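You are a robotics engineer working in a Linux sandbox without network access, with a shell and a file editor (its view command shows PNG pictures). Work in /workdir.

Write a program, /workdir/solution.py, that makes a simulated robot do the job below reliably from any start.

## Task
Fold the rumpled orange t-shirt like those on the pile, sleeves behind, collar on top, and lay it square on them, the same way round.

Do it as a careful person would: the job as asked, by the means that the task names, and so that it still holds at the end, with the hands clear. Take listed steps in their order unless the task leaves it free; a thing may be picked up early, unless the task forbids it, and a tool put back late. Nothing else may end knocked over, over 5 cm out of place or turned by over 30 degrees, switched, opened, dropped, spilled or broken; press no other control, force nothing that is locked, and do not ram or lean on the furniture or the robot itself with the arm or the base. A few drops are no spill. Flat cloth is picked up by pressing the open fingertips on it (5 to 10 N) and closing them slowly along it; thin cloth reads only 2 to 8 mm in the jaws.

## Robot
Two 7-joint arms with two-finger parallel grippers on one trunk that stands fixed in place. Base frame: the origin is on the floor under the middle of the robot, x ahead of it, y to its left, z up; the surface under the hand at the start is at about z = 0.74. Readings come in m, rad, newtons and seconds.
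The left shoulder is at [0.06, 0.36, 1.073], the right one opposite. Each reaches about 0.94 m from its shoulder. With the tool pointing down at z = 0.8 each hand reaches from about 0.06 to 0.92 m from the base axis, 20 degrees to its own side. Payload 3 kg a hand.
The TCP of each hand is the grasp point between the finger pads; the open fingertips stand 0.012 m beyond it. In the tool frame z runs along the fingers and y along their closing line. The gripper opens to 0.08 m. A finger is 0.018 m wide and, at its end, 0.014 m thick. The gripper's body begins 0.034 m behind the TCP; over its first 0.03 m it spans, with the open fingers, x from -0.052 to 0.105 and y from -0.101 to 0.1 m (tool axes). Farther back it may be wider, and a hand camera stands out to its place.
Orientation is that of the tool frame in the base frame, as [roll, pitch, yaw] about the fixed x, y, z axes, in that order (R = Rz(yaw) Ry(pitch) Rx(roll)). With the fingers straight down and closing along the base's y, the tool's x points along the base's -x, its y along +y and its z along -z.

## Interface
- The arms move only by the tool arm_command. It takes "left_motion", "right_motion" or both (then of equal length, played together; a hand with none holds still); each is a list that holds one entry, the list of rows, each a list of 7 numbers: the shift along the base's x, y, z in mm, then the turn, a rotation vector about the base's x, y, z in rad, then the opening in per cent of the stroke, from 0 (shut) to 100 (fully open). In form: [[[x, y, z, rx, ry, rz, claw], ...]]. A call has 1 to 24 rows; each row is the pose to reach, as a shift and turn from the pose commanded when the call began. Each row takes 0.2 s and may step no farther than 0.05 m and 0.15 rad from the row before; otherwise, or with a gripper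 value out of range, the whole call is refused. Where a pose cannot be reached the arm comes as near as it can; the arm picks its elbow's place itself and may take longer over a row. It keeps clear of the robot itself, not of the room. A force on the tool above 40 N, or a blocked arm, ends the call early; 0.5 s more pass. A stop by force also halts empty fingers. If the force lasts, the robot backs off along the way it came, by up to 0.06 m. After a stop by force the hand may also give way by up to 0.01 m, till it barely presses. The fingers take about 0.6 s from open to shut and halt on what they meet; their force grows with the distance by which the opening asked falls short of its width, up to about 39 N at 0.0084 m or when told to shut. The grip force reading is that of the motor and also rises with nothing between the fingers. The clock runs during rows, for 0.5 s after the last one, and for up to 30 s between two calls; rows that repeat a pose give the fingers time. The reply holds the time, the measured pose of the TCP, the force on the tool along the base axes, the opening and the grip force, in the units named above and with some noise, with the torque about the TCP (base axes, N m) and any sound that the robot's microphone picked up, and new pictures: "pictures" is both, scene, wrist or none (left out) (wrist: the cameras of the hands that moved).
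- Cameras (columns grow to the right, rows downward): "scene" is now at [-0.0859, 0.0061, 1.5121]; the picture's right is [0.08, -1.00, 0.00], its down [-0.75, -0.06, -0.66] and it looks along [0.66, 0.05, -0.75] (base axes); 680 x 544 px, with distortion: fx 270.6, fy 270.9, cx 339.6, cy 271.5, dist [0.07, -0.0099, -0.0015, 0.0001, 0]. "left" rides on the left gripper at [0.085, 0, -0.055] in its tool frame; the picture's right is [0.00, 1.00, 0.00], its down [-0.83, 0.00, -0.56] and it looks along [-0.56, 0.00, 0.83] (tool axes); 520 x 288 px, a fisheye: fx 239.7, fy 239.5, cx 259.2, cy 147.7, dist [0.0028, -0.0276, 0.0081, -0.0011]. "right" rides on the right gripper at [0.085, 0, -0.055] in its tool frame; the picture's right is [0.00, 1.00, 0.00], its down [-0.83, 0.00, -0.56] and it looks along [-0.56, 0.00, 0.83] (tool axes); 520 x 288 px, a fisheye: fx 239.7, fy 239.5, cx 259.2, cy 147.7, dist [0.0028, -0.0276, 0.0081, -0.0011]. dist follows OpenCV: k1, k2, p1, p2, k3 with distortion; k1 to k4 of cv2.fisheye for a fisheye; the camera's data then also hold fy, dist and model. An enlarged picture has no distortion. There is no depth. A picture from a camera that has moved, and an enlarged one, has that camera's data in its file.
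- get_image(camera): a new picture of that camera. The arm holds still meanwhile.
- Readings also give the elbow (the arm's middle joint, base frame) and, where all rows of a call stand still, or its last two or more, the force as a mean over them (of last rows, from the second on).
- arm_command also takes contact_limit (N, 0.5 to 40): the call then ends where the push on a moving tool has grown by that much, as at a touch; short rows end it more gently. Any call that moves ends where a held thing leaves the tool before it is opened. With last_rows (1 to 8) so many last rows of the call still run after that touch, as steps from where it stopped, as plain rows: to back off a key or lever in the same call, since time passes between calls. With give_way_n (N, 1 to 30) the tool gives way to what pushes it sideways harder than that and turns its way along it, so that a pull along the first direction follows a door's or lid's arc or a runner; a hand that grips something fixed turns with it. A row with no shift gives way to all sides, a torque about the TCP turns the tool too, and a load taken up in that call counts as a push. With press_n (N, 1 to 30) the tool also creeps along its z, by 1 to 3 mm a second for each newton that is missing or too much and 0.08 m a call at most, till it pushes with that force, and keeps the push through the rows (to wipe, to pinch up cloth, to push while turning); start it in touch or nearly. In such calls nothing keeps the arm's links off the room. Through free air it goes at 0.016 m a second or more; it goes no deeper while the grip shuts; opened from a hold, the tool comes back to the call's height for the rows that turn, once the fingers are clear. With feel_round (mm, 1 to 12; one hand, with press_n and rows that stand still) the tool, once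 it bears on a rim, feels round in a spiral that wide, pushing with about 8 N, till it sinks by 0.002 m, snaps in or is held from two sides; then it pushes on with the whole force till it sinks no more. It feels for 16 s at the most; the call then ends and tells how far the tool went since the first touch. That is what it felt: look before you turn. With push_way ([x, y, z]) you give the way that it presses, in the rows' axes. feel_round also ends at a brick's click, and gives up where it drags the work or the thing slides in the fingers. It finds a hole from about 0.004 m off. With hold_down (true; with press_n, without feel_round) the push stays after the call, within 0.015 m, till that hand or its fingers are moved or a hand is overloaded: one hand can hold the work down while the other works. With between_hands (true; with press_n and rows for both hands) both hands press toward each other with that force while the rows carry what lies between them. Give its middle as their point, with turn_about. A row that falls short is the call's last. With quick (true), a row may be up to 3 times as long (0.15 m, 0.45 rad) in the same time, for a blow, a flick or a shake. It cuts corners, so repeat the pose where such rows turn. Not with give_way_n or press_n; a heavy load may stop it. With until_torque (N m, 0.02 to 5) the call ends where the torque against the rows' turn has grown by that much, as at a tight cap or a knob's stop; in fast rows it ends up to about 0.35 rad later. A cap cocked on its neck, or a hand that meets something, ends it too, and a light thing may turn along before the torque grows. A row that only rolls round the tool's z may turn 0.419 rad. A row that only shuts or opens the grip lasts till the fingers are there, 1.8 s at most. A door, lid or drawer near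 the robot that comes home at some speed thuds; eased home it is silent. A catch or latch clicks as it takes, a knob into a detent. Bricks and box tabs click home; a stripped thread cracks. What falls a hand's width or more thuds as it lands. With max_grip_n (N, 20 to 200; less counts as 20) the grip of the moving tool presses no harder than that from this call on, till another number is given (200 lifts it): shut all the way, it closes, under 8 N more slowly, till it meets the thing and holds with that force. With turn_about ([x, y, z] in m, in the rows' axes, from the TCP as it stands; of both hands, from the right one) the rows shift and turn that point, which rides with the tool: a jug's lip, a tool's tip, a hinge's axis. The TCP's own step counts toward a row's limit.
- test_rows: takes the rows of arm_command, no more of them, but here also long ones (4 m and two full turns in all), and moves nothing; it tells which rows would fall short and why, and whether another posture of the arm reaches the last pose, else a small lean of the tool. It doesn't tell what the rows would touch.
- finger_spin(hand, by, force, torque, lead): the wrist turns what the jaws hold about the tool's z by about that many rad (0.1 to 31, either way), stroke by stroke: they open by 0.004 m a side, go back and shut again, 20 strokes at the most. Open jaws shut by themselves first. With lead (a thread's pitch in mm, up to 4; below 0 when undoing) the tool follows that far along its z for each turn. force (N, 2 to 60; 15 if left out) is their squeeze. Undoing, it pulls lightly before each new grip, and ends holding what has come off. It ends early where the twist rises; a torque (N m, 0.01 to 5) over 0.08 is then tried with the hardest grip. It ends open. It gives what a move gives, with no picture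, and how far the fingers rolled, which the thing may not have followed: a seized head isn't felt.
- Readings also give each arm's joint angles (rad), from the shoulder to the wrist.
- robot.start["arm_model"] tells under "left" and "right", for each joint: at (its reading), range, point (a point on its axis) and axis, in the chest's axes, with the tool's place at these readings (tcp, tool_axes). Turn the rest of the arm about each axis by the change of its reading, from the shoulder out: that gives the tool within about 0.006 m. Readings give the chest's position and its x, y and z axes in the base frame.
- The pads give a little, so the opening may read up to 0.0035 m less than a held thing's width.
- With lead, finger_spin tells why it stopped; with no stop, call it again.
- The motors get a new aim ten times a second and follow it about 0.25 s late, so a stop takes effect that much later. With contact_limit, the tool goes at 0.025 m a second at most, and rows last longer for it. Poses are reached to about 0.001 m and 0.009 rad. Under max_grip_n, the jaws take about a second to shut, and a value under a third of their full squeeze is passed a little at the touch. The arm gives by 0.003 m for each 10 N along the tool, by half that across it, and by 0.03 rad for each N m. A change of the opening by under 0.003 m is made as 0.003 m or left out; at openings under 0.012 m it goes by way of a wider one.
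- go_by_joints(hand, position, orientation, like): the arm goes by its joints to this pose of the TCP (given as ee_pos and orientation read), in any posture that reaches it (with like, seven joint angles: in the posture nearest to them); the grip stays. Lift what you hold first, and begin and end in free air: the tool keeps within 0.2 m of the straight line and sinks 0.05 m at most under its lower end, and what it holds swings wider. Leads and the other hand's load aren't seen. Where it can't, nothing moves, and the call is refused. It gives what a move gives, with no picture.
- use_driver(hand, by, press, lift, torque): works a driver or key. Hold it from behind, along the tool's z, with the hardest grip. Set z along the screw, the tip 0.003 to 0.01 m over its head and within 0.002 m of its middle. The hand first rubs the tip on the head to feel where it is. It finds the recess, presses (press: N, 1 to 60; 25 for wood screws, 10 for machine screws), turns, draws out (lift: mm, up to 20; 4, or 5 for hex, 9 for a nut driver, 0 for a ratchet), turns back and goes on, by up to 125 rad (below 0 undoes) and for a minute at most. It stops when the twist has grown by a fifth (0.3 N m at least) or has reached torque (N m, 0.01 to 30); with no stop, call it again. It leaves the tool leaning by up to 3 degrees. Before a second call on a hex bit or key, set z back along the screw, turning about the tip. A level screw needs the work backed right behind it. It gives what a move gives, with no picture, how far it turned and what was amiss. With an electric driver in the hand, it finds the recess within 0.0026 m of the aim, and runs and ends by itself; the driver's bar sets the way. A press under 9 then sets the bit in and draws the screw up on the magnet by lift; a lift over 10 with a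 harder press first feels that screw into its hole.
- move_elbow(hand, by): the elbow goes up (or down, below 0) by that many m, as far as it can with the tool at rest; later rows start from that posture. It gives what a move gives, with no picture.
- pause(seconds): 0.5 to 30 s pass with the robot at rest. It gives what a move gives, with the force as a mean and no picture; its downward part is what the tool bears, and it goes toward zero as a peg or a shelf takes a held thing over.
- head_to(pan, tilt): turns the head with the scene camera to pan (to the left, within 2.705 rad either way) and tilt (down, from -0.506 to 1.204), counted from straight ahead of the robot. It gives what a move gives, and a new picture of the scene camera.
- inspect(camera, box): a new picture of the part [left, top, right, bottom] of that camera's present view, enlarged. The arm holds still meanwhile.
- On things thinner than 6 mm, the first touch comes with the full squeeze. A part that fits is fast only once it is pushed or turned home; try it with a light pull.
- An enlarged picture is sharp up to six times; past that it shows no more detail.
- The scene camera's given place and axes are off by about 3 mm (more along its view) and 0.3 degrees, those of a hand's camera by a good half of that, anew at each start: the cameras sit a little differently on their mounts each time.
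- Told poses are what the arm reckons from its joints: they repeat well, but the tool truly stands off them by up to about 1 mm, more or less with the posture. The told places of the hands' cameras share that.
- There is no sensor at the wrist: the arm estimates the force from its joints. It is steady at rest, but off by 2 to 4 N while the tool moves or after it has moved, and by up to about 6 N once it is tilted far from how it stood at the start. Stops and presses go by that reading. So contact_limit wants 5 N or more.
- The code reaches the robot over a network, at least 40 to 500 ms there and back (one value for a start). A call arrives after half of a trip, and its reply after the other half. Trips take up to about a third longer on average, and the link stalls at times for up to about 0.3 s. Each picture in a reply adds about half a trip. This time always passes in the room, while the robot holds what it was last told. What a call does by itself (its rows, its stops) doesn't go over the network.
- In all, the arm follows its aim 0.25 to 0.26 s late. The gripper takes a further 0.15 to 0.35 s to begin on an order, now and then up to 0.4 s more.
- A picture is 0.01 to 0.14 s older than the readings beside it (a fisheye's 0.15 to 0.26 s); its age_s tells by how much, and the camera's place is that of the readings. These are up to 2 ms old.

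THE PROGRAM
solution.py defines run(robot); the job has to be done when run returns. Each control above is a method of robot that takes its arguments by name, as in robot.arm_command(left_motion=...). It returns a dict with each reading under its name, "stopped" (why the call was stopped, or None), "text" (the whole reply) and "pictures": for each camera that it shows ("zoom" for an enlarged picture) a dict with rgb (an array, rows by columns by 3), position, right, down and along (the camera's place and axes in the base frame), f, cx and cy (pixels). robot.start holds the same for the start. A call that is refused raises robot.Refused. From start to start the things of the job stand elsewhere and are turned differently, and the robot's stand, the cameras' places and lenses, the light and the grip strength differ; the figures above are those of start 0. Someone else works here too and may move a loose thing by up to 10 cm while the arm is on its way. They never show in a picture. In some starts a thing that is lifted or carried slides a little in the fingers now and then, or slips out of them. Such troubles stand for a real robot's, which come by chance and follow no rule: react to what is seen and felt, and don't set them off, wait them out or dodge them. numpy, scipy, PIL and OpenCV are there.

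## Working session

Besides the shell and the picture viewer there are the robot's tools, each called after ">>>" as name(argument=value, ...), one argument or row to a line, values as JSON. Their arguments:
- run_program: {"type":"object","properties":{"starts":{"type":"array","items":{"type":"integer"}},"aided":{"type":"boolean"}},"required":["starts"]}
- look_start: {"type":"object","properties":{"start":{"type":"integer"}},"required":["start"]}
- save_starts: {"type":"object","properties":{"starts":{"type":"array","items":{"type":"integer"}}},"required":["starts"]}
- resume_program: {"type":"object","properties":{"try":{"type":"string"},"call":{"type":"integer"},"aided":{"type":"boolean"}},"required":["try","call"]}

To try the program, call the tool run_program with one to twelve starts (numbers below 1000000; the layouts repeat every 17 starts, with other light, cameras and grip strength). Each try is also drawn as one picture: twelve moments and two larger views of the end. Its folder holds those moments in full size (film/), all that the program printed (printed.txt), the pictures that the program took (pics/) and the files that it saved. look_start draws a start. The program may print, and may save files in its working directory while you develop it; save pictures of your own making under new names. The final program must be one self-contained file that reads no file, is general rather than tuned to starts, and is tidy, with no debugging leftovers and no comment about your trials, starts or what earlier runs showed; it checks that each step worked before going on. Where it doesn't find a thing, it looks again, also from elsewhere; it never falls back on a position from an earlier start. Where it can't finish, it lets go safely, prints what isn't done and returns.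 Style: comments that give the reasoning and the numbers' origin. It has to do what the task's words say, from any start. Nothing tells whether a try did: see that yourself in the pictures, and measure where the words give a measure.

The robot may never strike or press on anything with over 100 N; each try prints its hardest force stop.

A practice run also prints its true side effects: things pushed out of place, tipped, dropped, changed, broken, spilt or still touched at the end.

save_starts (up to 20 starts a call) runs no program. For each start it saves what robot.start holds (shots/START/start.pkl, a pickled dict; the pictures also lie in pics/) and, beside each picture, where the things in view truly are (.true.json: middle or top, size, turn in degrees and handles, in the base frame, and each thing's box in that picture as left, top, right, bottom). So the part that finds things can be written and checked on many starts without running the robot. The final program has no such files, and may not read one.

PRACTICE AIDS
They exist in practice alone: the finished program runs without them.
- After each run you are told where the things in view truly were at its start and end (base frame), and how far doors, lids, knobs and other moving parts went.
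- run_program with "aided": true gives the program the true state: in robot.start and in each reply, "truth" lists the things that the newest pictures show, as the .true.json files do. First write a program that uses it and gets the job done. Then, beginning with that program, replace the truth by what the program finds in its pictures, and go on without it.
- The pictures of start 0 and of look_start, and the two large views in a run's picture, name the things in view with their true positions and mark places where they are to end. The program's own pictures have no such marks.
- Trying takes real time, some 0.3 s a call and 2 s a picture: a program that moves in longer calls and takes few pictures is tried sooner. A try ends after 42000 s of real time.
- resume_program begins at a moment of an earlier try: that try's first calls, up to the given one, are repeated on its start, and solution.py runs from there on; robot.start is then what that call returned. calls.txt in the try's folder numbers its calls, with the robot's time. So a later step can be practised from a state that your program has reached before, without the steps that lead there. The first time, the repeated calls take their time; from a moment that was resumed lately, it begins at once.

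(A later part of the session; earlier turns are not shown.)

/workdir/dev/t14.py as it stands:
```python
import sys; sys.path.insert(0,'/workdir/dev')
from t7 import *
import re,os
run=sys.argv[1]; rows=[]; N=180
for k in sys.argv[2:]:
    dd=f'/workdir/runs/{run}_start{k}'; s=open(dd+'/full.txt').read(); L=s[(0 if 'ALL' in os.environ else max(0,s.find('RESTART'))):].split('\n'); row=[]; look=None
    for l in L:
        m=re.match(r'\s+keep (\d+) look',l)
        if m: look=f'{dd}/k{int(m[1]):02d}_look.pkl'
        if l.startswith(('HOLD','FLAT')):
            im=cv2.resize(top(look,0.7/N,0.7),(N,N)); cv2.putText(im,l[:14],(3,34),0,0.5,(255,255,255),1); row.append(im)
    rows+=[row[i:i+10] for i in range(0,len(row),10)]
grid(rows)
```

```bash
cd /workdir/dev; timeout 500 python3 fake2.py 3 11 2>&1 | tail -40; grep -E "HOLD|FAULT|RESTART|NOT DONE|MISHAP|sleeve|hem " /tmp/fk/full11.txt | cut -c1-150 | head -40
```

```text
===== 3
  stage rope 45.7
  stage diag 67.8
  stage nohem 89.2
  stage flat 110.3
  stage hem1 124.6
  stage side1 139.1
  stage hem2 153.8
  stage side2 169.3
  slid Frame(origin=array([ 0.48645844, -0.31315473]), angle=0.11520289839018982)
  stage placed 208.9
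  stage placed 220.8
Not done: the shirt isn't on the table
  slid Frame(origin=array([ 0.49657447, -0.40140713]), angle=-0.2447971016098105)
===== 11
  stage rope 49.0
  stage diag 70.0
  stage nohem 91.2
  stage flat 116.4
  stage hem1 133.4
  stage side1 147.5
  stage hem2 162.6
  stage side2 177.7
  slid Frame(origin=array([ 0.59755816, -0.26037968]), angle=0.5548398054281733)
  stage placed 229.0
  stage placed 259.7
Not done: the shirt isn't on the table
  slid Frame(origin=array([ 0.65293788, -0.41165606]), angle=0.10483980542817406)
   hem 25.7
HOLD rope 0  
   sleeve 4.8
   hem 21.4
HOLD ends 0.0  
   sleeve 0.4
   hem 13.2
HOLD sleeves -0.5  sleeve
   sleeve 3.4
   hem 0.3
HOLD hem -0.0  
FAULT the shirt doesn't lie square on the pile
RESTART the shirt doesn't lie square on the pile
NOT DONE the shirt isn't on the table
```

>>> run_program(
  starts=[88,89,90,91,92,93,94,95,96,97,98,99],
  aided=true,
)

```text
start 88: the program ran to its end; ended at 491 s after 237 calls; force stops 0; side effects: none; picture: runs/038_start88/film.png
truly, at the start (base frame, m): orange t-shirt middle [0.481, 0.085, 0.768], its own corners (two of the hem, then the upper outer ends) [[0.483, 0.02, 0.742], [0.558, 0.074, 0.742], [0.574, 0.111, 0.741], [0.416, 0.018, 0.741]], the middle of its top edge [0.47, 0.186, 0.742], 20% lying open; folded orange t-shirt middle [0.452, -0.391, 0.771], turned -104.0 degrees; folded orange t-shirt middle [0.45, -0.39, 0.75], turned -106.0 degrees
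truly, at the end (base frame, m): orange t-shirt middle [0.44, -0.39, 0.795], its own corners (two of the hem, then the upper outer ends) [[0.533, -0.407, 0.794], [0.51, -0.435, 0.789], [0.506, -0.45, 0.793], [0.481, -0.323, 0.786]], the middle of its top edge [0.541, -0.403, 0.793], 27% lying open; folded orange t-shirt middle [0.45, -0.391, 0.771], turned -106.0 degrees; folded orange t-shirt middle [0.448, -0.392, 0.75], turned -107.0 degrees

start 89: the program ran to its end; ended at 623 s after 297 calls; force stops 0; side effects: none; picture: runs/038_start89/film.png
truly, at the start (base frame, m): orange t-shirt middle [0.706, 0.048, 0.768], its own corners (two of the hem, then the upper outer ends) [[0.716, -0.016, 0.742], [0.784, 0.046, 0.742], [0.796, 0.085, 0.741], [0.65, -0.026, 0.741]], the middle of its top edge [0.683, 0.147, 0.742], 20% lying open; folded orange t-shirt middle [0.706, -0.412, 0.771], turned -74.0 degrees; folded orange t-shirt middle [0.704, -0.404, 0.75], turned -76.0 degrees
truly, at the end (base frame, m): orange t-shirt middle [0.702, -0.421, 0.794], its own corners (two of the hem, then the upper outer ends) [[0.772, -0.384, 0.791], [0.784, -0.43, 0.789], [0.757, -0.464, 0.797], [0.704, -0.355, 0.797]], the middle of its top edge [0.814, -0.39, 0.79], 28% lying open; folded orange t-shirt middle [0.703, -0.413, 0.771], turned -77.0 degrees; folded orange t-shirt middle [0.703, -0.406, 0.75], turned -77.0 degrees

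start 90: the program ran to its end; ended at 600 s after 264 calls; force stops 1, the hardest at 49 N; side effects: club tee is still touched; picture: runs/038_start90/film.png
truly, at the start (base frame, m): orange t-shirt middle [0.55, -0.072, 0.768], its own corners (two of the hem, then the upper outer ends) [[0.52, -0.131, 0.742], [0.611, -0.119, 0.742], [0.644, -0.095, 0.741], [0.461, -0.1, 0.741]], the middle of its top edge [0.589, 0.022, 0.742], 20% lying open; folded orange t-shirt middle [0.585, -0.509, 0.771], turned -113.0 degrees; folded orange t-shirt middle [0.583, -0.501, 0.75], turned -115.0 degrees
truly, at the end (base frame, m): orange t-shirt middle [0.539, -0.359, 0.891], its own corners (two of the hem, then the upper outer ends) [[0.599, -0.331, 0.744], [0.571, -0.322, 0.749], [0.564, -0.395, 0.926], [0.496, -0.382, 0.818]], the middle of its top edge [0.528, -0.349, 1.049], 14% lying open; folded orange t-shirt middle [0.588, -0.512, 0.771], turned -114.0 degrees; folded orange t-shirt middle [0.585, -0.507, 0.75], turned -116.0 degrees
Not done: the shirt could not be spread out

start 91: the program ran to its end; ended at 812 s after 353 calls; force stops 0; side effects: none; picture: runs/038_start91/film.png
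truly, at the start (base frame, m): orange t-shirt middle [0.478, 0.159, 0.768], its own corners (two of the hem, then the upper outer ends) [[0.469, 0.095, 0.742], [0.552, 0.135, 0.742], [0.575, 0.169, 0.741], [0.403, 0.105, 0.741]], the middle of its top edge [0.485, 0.261, 0.742], 20% lying open; folded orange t-shirt middle [0.465, -0.196, 0.771], turned -99.0 degrees; folded orange t-shirt middle [0.463, -0.198, 0.75], turned -102.0 degrees
truly, at the end (base frame, m): orange t-shirt middle [0.46, -0.194, 0.795], its own corners (two of the hem, then the upper outer ends) [[0.548, -0.185, 0.8], [0.543, -0.21, 0.793], [0.512, -0.26, 0.792], [0.484, -0.12, 0.791]], the middle of its top edge [0.562, -0.209, 0.788], 25% lying open; folded orange t-shirt middle [0.466, -0.2, 0.771], turned -97.0 degrees; folded orange t-shirt middle [0.465, -0.204, 0.75], turned -97.0 degrees

start 92: the program ran to its end; ended at 501 s after 224 calls; force stops 0; side effects: none; picture: runs/038_start92/film.png
truly, at the start (base frame, m): orange t-shirt middle [0.58, 0.14, 0.768], its own corners (two of the hem, then the upper outer ends) [[0.579, 0.075, 0.742], [0.656, 0.124, 0.742], [0.675, 0.16, 0.741], [0.512, 0.077, 0.741]], the middle of its top edge [0.576, 0.242, 0.742], 21% lying open; folded orange t-shirt middle [0.615, -0.278, 0.771], turned -123.0 degrees; folded orange t-shirt middle [0.614, -0.27, 0.75], turned -126.0 degrees
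truly, at the end (base frame, m): orange t-shirt middle [0.604, -0.273, 0.795], its own corners (two of the hem, then the upper outer ends) [[0.692, -0.313, 0.793], [0.671, -0.336, 0.792], [0.625, -0.326, 0.793], [0.651, -0.229, 0.79]], the middle of its top edge [0.693, -0.328, 0.795], 26% lying open; folded orange t-shirt middle [0.619, -0.28, 0.771], turned -125.0 degrees; folded orange t-shirt middle [0.615, -0.275, 0.75], turned -126.0 degrees

start 93: the program ran to its end; ended at 730 s after 308 calls; force stops 0; side effects: none; picture: runs/038_start93/film.png
truly, at the start (base frame, m): orange t-shirt middle [0.527, 0.013, 0.768], its own corners (two of the hem, then the upper outer ends) [[0.511, -0.051, 0.742], [0.598, -0.02, 0.742], [0.624, 0.012, 0.741], [0.446, -0.034, 0.741]], the middle of its top edge [0.544, 0.113, 0.742], 20% lying open; folded orange t-shirt middle [0.568, -0.41, 0.771], turned -95.0 degrees; folded orange t-shirt middle [0.567, -0.411, 0.75], turned -98.0 degrees
truly, at the end (base frame, m): orange t-shirt middle [0.594, 0.068, 0.759], its own corners (two of the hem, then the upper outer ends) [[0.787, 0.129, 0.742], [0.755, 0.105, 0.767], [0.473, 0.15, 0.751], [0.635, 0.055, 0.743]], the middle of its top edge [0.453, 0.107, 0.746], 32% lying open; folded orange t-shirt middle [0.57, -0.412, 0.771], turned -97.0 degrees; folded orange t-shirt middle [0.569, -0.417, 0.75], turned -98.0 degrees
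Not done: the cloth isn't in the jaws

start 94: the program ran to its end; ended at 662 s after 301 calls; force stops 0; side effects: none; picture: runs/038_start94/film.png
truly, at the start (base frame, m): orange t-shirt middle [0.537, 0.023, 0.768], its own corners (two of the hem, then the upper outer ends) [[0.498, -0.03, 0.742], [0.59, -0.033, 0.742], [0.626, -0.014, 0.741], [0.444, 0.01, 0.741]], the middle of its top edge [0.59, 0.11, 0.742], 20% lying open; folded orange t-shirt middle [0.461, -0.435, 0.771], turned -99.0 degrees; folded orange t-shirt middle [0.459, -0.437, 0.75], turned -102.0 degrees
truly, at the end (base frame, m): orange t-shirt middle [0.482, 0.009, 0.75], its own corners (two of the hem, then the upper outer ends) [[0.438, 0.245, 0.742], [0.509, 0.044, 0.742], [0.411, -0.149, 0.749], [0.625, 0.162, 0.746]], the middle of its top edge [0.588, -0.097, 0.742], 47% lying open; folded orange t-shirt middle [0.463, -0.439, 0.771], turned -101.0 degrees; folded orange t-shirt middle [0.461, -0.444, 0.75], turned -103.0 degrees
Not done: the shirt could not be spread out

start 95: the program ran to its end; ended at 672 s after 272 calls; force stops 0; side effects: none; picture: runs/038_start95/film.png
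truly, at the start (base frame, m): orange t-shirt middle [0.588, -0.052, 0.768], its own corners (two of the hem, then the upper outer ends) [[0.571, -0.115, 0.742], [0.658, -0.086, 0.742], [0.685, -0.055, 0.741], [0.506, -0.097, 0.741]], the middle of its top edge [0.607, 0.048, 0.742], 20% lying open; folded orange t-shirt middle [0.588, -0.36, 0.771], turned -113.0 degrees; folded orange t-shirt middle [0.587, -0.351, 0.75], turned -116.0 degrees
truly, at the end (base frame, m): orange t-shirt middle [0.553, 0.043, 0.745], its own corners (two of the hem, then the upper outer ends) [[0.768, -0.103, 0.742], [0.768, 0.19, 0.746], [0.481, 0.2, 0.741], [0.476, -0.091, 0.741]], the middle of its top edge [0.349, 0.046, 0.742], 89% lying open; folded orange t-shirt middle [0.59, -0.361, 0.771], turned -114.0 degrees; folded orange t-shirt middle [0.587, -0.356, 0.75], turned -116.0 degrees
Not done: the shirt could not be spread out

start 96: the program ran to its end; ended at 729 s after 307 calls; force stops 0; side effects: none; picture: runs/038_start96/film.png
truly, at the start (base frame, m): orange t-shirt middle [0.589, -0.115, 0.768], its own corners (two of the hem, then the upper outer ends) [[0.582, -0.18, 0.742], [0.663, -0.137, 0.742], [0.685, -0.103, 0.741], [0.515, -0.171, 0.741]], the middle of its top edge [0.594, -0.013, 0.742], 20% lying open; folded orange t-shirt middle [0.639, -0.433, 0.771], turned -84.0 degrees; folded orange t-shirt middle [0.639, -0.426, 0.75], turned -86.0 degrees
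truly, at the end (base frame, m): orange t-shirt middle [0.561, 0.023, 0.75], its own corners (two of the hem, then the upper outer ends) [[0.746, 0.194, 0.744], [0.695, -0.11, 0.752], [0.493, -0.104, 0.759], [0.49, 0.217, 0.741]], the middle of its top edge [0.554, -0.021, 0.765], 55% lying open; folded orange t-shirt middle [0.641, -0.432, 0.771], turned -86.0 degrees; folded orange t-shirt middle [0.642, -0.428, 0.75], turned -87.0 degrees
Not done: the shirt could not be spread out

start 97: the program ran to its end; ended at 770 s after 379 calls; force stops 0; side effects: none; picture: runs/038_start97/film.png
truly, at the start (base frame, m): orange t-shirt middle [0.605, 0.096, 0.768], its own corners (two of the hem, then the upper outer ends) [[0.575, 0.038, 0.742], [0.666, 0.048, 0.742], [0.699, 0.073, 0.741], [0.516, 0.069, 0.741]], the middle of its top edge [0.645, 0.19, 0.742], 20% lying open; folded orange t-shirt middle [0.525, -0.298, 0.771], turned -93.0 degrees; folded orange t-shirt middle [0.523, -0.298, 0.75], turned -96.0 degrees
truly, at the end (base frame, m): orange t-shirt middle [0.521, -0.302, 0.791], its own corners (two of the hem, then the upper outer ends) [[0.629, -0.264, 0.793], [0.608, -0.404, 0.767], [0.515, -0.334, 0.792], [0.533, -0.232, 0.79]], the middle of its top edge [0.612, -0.306, 0.805], 31% lying open; folded orange t-shirt middle [0.522, -0.298, 0.771], turned -96.0 degrees; folded orange t-shirt middle [0.52, -0.301, 0.75], turned -96.0 degrees
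Not done neatly: a side of the strip has swung open
Not done neatly: a side of the strip has swung open
Not done neatly: the shirt sticks out over the pile
Not done neatly: the shirt doesn't lie square on the pile
Not done neatly: the shirt's chest or collar isn't smooth

start 98: the program ran to its end; ended at 581 s after 245 calls; force stops 0; side effects: none; picture: runs/038_start98/film.png
truly, at the start (base frame, m): orange t-shirt middle [0.55, 0.084, 0.768], its own corners (two of the hem, then the upper outer ends) [[0.526, 0.023, 0.742], [0.616, 0.044, 0.742], [0.646, 0.071, 0.741], [0.464, 0.048, 0.741]], the middle of its top edge [0.58, 0.182, 0.742], 20% lying open; folded orange t-shirt middle [0.496, -0.285, 0.771], turned -78.0 degrees; folded orange t-shirt middle [0.495, -0.275, 0.75], turned -81.0 degrees
truly, at the end (base frame, m): orange t-shirt middle [0.493, -0.283, 0.793], its own corners (two of the hem, then the upper outer ends) [[0.541, -0.271, 0.79], [0.551, -0.401, 0.751], [0.616, -0.334, 0.791], [0.506, -0.21, 0.791]], the middle of its top edge [0.536, -0.24, 0.815], 32% lying open; folded orange t-shirt middle [0.494, -0.291, 0.771], turned -76.0 degrees; folded orange t-shirt middle [0.493, -0.286, 0.75], turned -76.0 degrees
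Not done neatly: the sides aren't folded straight
Not done neatly: the shirt sticks out over the pile
Not done neatly: the shirt doesn't lie square on the pile
Not done neatly: the shirt's chest or collar isn't smooth

start 99: the program ran to its end; ended at 615 s after 261 calls; force stops 0; side effects: none; picture: runs/038_start99/film.png
truly, at the start (base frame, m): orange t-shirt middle [0.477, 0.05, 0.768], its own corners (two of the hem, then the upper outer ends) [[0.462, -0.014, 0.742], [0.548, 0.018, 0.742], [0.574, 0.05, 0.741], [0.397, 0.002, 0.741]], the middle of its top edge [0.493, 0.15, 0.742], 20% lying open; folded orange t-shirt middle [0.458, -0.356, 0.771], turned -115.0 degrees; folded orange t-shirt middle [0.456, -0.347, 0.75], turned -117.0 degrees
truly, at the end (base frame, m): orange t-shirt middle [0.528, 0.045, 0.746], its own corners (two of the hem, then the upper outer ends) [[0.697, 0.228, 0.742], [0.729, -0.084, 0.742], [0.457, -0.175, 0.748], [0.458, 0.274, 0.748]], the middle of its top edge [0.542, 0.047, 0.747], 68% lying open; folded orange t-shirt middle [0.453, -0.358, 0.771], turned -117.0 degrees; folded orange t-shirt middle [0.45, -0.352, 0.75], turned -118.0 degrees
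Not done: the shirt could not be spread out
```

```bash
cd /workdir; for k in 88 89 90 91 92 93 94 95 96 97 98 99; do echo "=== $k  $(grep '^\[' runs/038_start$k/full.txt | tail -1 | cut -d' ' -f1)"; grep -E "^(HOLD|MISHAP|FLAT|strip|REFOLD|lift|lower end|laid|STROKE|FAULT|RESTART|NOT DONE|   REPINCH)" runs/038_start$k/full.txt | cut -c1-150 | awk '/^HOLD/{printf "%s%s%s ", $2, ($4=="face"?"[up]":""), ($NF=="sleeve"?"*":""); h=1; next} {if(h)print ""; h=0; print}'; echo; done
```

```text
=== 88  [6829s
rope ends hem 
FLAT 96.7
strip [[91, 92, 90, 92, 93, 91, 93, 94], [87, 86, 88, 87, 82, 86, 91, 96]]
lift 0.074 -0.07 0.192 0.01 [0.0024, 0.0066]
lower end -0.006 width 0.127 z 0.038
lower end -0.004 width 0.126 z 0.041
RESTART forced
ends sleeves sleeves* sleeves* hem 
FLAT 346.6
strip [[75, 79, 85, 90, 91, 92, 95, 97], [84, 85, 84, 82, 85, 86, 92, 100]]
   REPINCH left
lift 0.077 -0.063 0.198 0.01 [0.0036, 0.0039]
lower end 0.015 width 0.136 z 0.043
lower end 0.005 width 0.133 z 0.046
laid low [-0.1   -0.109] high [0.097 0.1  ] shift [0.001 0.   ] top 0.033 out 0.01 shading 0.029 0.027

=== 89  [8300s
rope ends* hem 
FLAT 96.3
REFOLD right [0.137 0.045]
strip [[93, 97, 101, 101, 103, 107, 110, 110], [79, 75, 81, 83, 83, 85, 87, 93]]
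lift 0.08 -0.065 0.204 -0.0 [0.0043, 0.0045]
lower end -0.006 width 0.138 z 0.045
lower end -0.004 width 0.135 z 0.051
laid low [-0.104 -0.112] high [0.093 0.099] shift [-0.002 -0.003] top 0.033 out 0.013 shading 0.035 0.028
STROKE
laid low [-0.104 -0.109] high [0.093 0.105] shift [-0.002  0.009] top 0.029 out 0.013 shading 0.029 0.028
RESTART forced
rope* rope rope ends sleeves* hem 
FLAT 463.0
strip [[89, 93, 95, 97, 97, 96, 99, 100], [94, 92, 89, 87, 90, 89, 93, 97]]
lift 0.077 -0.065 0.197 0.004 [0.0063, 0.0063]
lower end -0.01 width 0.156 z 0.043
lower end -0.004 width 0.158 z 0.051
laid low [-0.101 -0.111] high [0.091 0.099] shift [-0.007  0.007] top 0.032 out 0.01 shading 0.058 0.027
STROKE
laid low [-0.101 -0.106] high [0.092 0.119] shift [-0.007  0.022] top 0.029 out 0.012 shading 0.03 0.027

=== 90  [9105s
rope ends hem 
FLAT 104.2
strip [[74, 78, 82, 84, 85, 83, 89, 93], [96, 96, 96, 97, 97, 94, 96, 99]]
lift 0.074 -0.07 0.192 -0.017 [0.003, 0.0046]
lower end -0.017 width 0.138 z 0.053
lower end -0.01 width 0.134 z 0.057
laid low [-0.096 -0.115] high [0.095 0.104] shift [0.01  0.003] top 0.03 out 0.008 shading 0.032 0.03
RESTART forced
rope rope ends sleeves rope rope ends sleeves rope* 
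MISHAP the cloth's tip is out of reach
rope* 
MISHAP the cloth's tip is out of reach
rope 
MISHAP stopped in row 4 (left hand): the force on the tool passed its limit at 49 N (the readings are from after the stop); the commanded pose is now 
rope rope 
MISHAP the cloth's tip is out of reach
rope 
MISHAP the cloth's tip is out of reach
NOT DONE the shirt could not be spread out

=== 91  [10503s
rope ends hem 
FLAT 126.1
strip [[90, 93, 94, 94, 92, 95, 100, 101], [85, 86, 91, 93, 96, 96, 97, 107]]
lift 0.082 -0.061 0.208 0.009 [0.0035, 0.0065]
lower end 0.003 width 0.13 z 0.053
lower end 0.001 width 0.131 z 0.054
laid low [-0.097 -0.102] high [0.1   0.106] shift [0.003 0.009] top 0.037 out 0.008 shading 0.036 0.029
STROKE
laid low [-0.099 -0.101] high [0.102 0.112] shift [0.004 0.017] top 0.032 out 0.01 shading 0.032 0.029
RESTART forced
rope rope ends* sleeves rope ends sleeves* hem rope[up] ends hem 
FLAT 641.0
REFOLD left [-0.15   0.045]
strip [[85, 91, 96, 98, 96, 94, 94, 96], [89, 89, 91, 90, 92, 89, 90, 99]]
lift 0.076 -0.069 0.195 0.014 [0.0041, 0.0057]
lower end -0.01 width 0.125 z 0.045
lower end -0.005 width 0.123 z 0.048
laid low [-0.098 -0.108] high [0.094 0.097] shift [ 0.007 -0.003] top 0.038 out 0.007 shading 0.041 0.028
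STROKE
laid low [-0.095 -0.106] high [0.095 0.108] shift [0.006 0.006] top 0.034 out 0.004 shading 0.038 0.028

=== 92  [6917s
rope ends hem 
FLAT 100.2
strip [[90, 89, 91, 92, 92, 92, 98, 101], [83, 84, 85, 87, 87, 87, 90, 94]]
RESTART forced
rope rope ends hem rope[up] ends hem 
FLAT 351.5
strip [[88, 89, 88, 88, 89, 92, 99, 97], [89, 90, 92, 93, 93, 92, 92, 94]]
lift 0.075 -0.068 0.194 -0.026 [0.0032, 0.004]
lower end 0.0 width 0.148 z 0.028
lower end -0.001 width 0.147 z 0.036
laid low [-0.097 -0.113] high [0.092 0.1  ] shift [-0.004 -0.001] top 0.032 out 0.007 shading 0.03 0.028

=== 93  [9895s
rope ends sleeves* hem 
FLAT 138.5
strip [[89, 88, 88, 89, 86, 88, 88, 88], [89, 91, 91, 90, 93, 91, 95, 101]]
   REPINCH left
lift 0.074 -0.068 0.191 0.024 [0.0047, 0.0043]
lower end -0.006 width 0.17 z 0.042
lower end -0.002 width 0.168 z 0.044
laid low [-0.097 -0.111] high [0.097 0.1  ] shift [ 0.006 -0.001] top 0.037 out 0.007 shading 0.041 0.027
STROKE
laid low [-0.097 -0.111] high [0.097 0.108] shift [0.006 0.006] top 0.033 out 0.007 shading 0.033 0.027
RESTART forced
rope rope ends hem rope[up] ends sleeves hem 
FLAT 568.4
strip [[86, 84, 84, 86, 84, 84, 86, 86], [85, 85, 90, 91, 89, 92, 98, 102]]
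lift 0.074 -0.064 0.189 0.024 [0.0019, 0.0043]
RESTART the cloth isn't in the jaws
NOT DONE the cloth isn't in the jaws

=== 94  [9465s
rope ends hem 
FLAT 99.3
strip [[80, 84, 87, 87, 88, 90, 97, 101], [98, 98, 99, 98, 96, 95, 93, 91]]
lift 0.074 -0.069 0.192 -0.045 [0.0039, 0.0036]
lower end -0.023 width 0.156 z 0.019
lower end -0.014 width 0.146 z 0.021
laid low [-0.104 -0.109] high [0.095 0.101] shift [ 0.005 -0.006] top 0.031 out 0.013 shading 0.033 0.027
STROKE
laid low [-0.104 -0.106] high [0.095 0.101] shift [0.005 0.003] top 0.03 out 0.013 shading 0.028 0.027
RESTART forced
rope rope ends sleeves 
MISHAP the cloth isn't in the jaws
rope ends sleeves sleeves* rope ends* sleeves hem rope[up] ends 
NOT DONE the shirt could not be spread out

=== 95  [9187s
rope ends* hem 
FLAT 114.1
strip [[82, 86, 87, 89, 89, 90, 96, 100], [93, 96, 98, 99, 98, 94, 99, 96]]
lift 0.077 -0.066 0.198 -0.024 [0.0028, 0.0045]
lower end -0.012 width 0.139 z 0.051
lower end -0.009 width 0.133 z 0.052
RESTART forced
rope ends sleeves rope rope ends rope* 
   REPINCH right
MISHAP the cloth isn't in the jaws
rope 
MISHAP a hand fell short of its place
rope ends sleeves* hem hem hem 
NOT DONE the shirt could not be spread out

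=== 96  [10229s
rope ends sleeves* hem 
FLAT 136.4
strip [[85, 85, 88, 90, 89, 89, 94, 97], [90, 90, 93, 95, 91, 91, 94, 96]]
lift 0.076 -0.072 0.195 -0.014 [0.0038, 0.0046]
lower end -0.003 width 0.138 z 0.041
lower end 0.0 width 0.139 z 0.045
laid low [-0.095 -0.12 ] high [0.095 0.099] shift [ 0.002 -0.008] top 0.032 out 0.012 shading 0.042 0.029
STROKE
laid low [-0.096 -0.119] high [0.096 0.099] shift [ 0.001 -0.002] top 0.031 out 0.011 shading 0.033 0.029
RESTART forced
rope rope ends sleeves sleeves* rope rope ends sleeves sleeves* rope ends sleeves 
NOT DONE the shirt could not be spread out

=== 97  [10269s
rope ends hem 
FLAT 96.0
strip [[94, 93, 95, 95, 92, 93, 99, 101], [90, 93, 93, 91, 89, 88, 86, 94]]
lift 0.076 -0.069 0.196 -0.016 [0.003, 0.007]
lower end -0.016 width 0.133 z 0.041
lower end -0.01 width 0.13 z 0.047
laid low [-0.103 -0.113] high [0.094 0.097] shift [ 0.    -0.005] top 0.036 out 0.011 shading 0.046 0.03
STROKE
laid low [-0.103 -0.111] high [0.095 0.103] shift [-0.     0.003] top 0.036 out 0.011 shading 0.032 0.03
RESTART forced
rope rope ends sleeves rope rope ends sleeves rope rope ends hem 
FLAT 596.2
strip [[90, 90, 89, 89, 88, 88, 91, 93], [87, 89, 92, 94, 94, 93, 93, 90]]
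lift 0.074 -0.073 0.185 -0.012 [0.0044, 0.003]
lower end -0.016 width 0.187 z 0.042
FAULT a side of the strip has swung open
lower end -0.01 width 0.176 z 0.046
FAULT a side of the strip has swung open
laid low [-0.138 -0.105] high [0.097 0.1  ] shift [ 0.    -0.005] top 0.029 out 0.047 shading 0.049 0.029
STROKE
laid low [-0.138 -0.104] high [0.097 0.102] shift [0.    0.002] top 0.027 out 0.047 shading 0.046 0.029
STROKE
laid low [-0.138 -0.104] high [0.096 0.104] shift [-0.     0.009] top 0.026 out 0.047 shading 0.044 0.029
FAULT the shirt sticks out over the pile
FAULT the shirt doesn't lie square on the pile
FAULT the shirt's chest or collar isn't smooth

=== 98  [8299s
rope ends* hem 
FLAT 126.6
strip [[76, 80, 81, 81, 81, 80, 85, 89], [84, 85, 87, 91, 90, 91, 93, 93]]
RESTART forced
rope ends sleeves rope ends sleeves hem 
FLAT 400.8
strip [[70, 76, 81, 84, 84, 85, 87, 93], [106, 107, 108, 106, 98, 89, 137, 130]]
FAULT the sides aren't folded straight
lift 0.097 -0.045 0.237 0.068 [0.0042, 0.0036]
lower end -0.008 width 0.151 z 0.085
lower end -0.002 width 0.147 z 0.089
laid low [-0.118 -0.11 ] high [0.121 0.105] shift [0.033 0.027] top 0.027 out 0.03 shading 0.049 0.029
STROKE
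laid low [-0.119 -0.108] high [0.116 0.105] shift [0.032 0.035] top 0.027 out 0.028 shading 0.045 0.029
STROKE
laid low [-0.119 -0.108] high [0.117 0.106] shift [0.033 0.035] top 0.027 out 0.029 shading 0.049 0.029
FAULT the shirt sticks out over the pile
FAULT the shirt doesn't lie square on the pile
FAULT the shirt's chest or collar isn't smooth

=== 99  [8788s
rope ends sleeves* hem hem hem rope ends sleeves* hem 
FLAT 278.2
strip [[78, 83, 87, 87, 87, 88, 92, 94], [93, 97, 100, 104, 105, 104, 108, 103]]
lift 0.078 -0.063 0.201 -0.01 [0.0046, 0.0018]
lower end -0.019 width 0.18 z 0.008
FAULT a side of the strip has swung open
RESTART a side of the strip has swung open
ends* sleeves sleeves* rope rope ends sleeves* 
NOT DONE the shirt could not be spread out
```

```bash
cd /workdir; sed -i 's/N=180/N=150/; s/row\[i:i+10\] for i in range(0,len(row),10)/row[i:i+13] for i in range(0,len(row),13)/' dev/t14.py; python3 dev/t14.py 038 90 91 94 95 96 97 98 99; cp pics/a.png pics/b.png; ALL=1 python3 dev/t14.py 038 99 88 89 92 93
```

```text
(no output)
```

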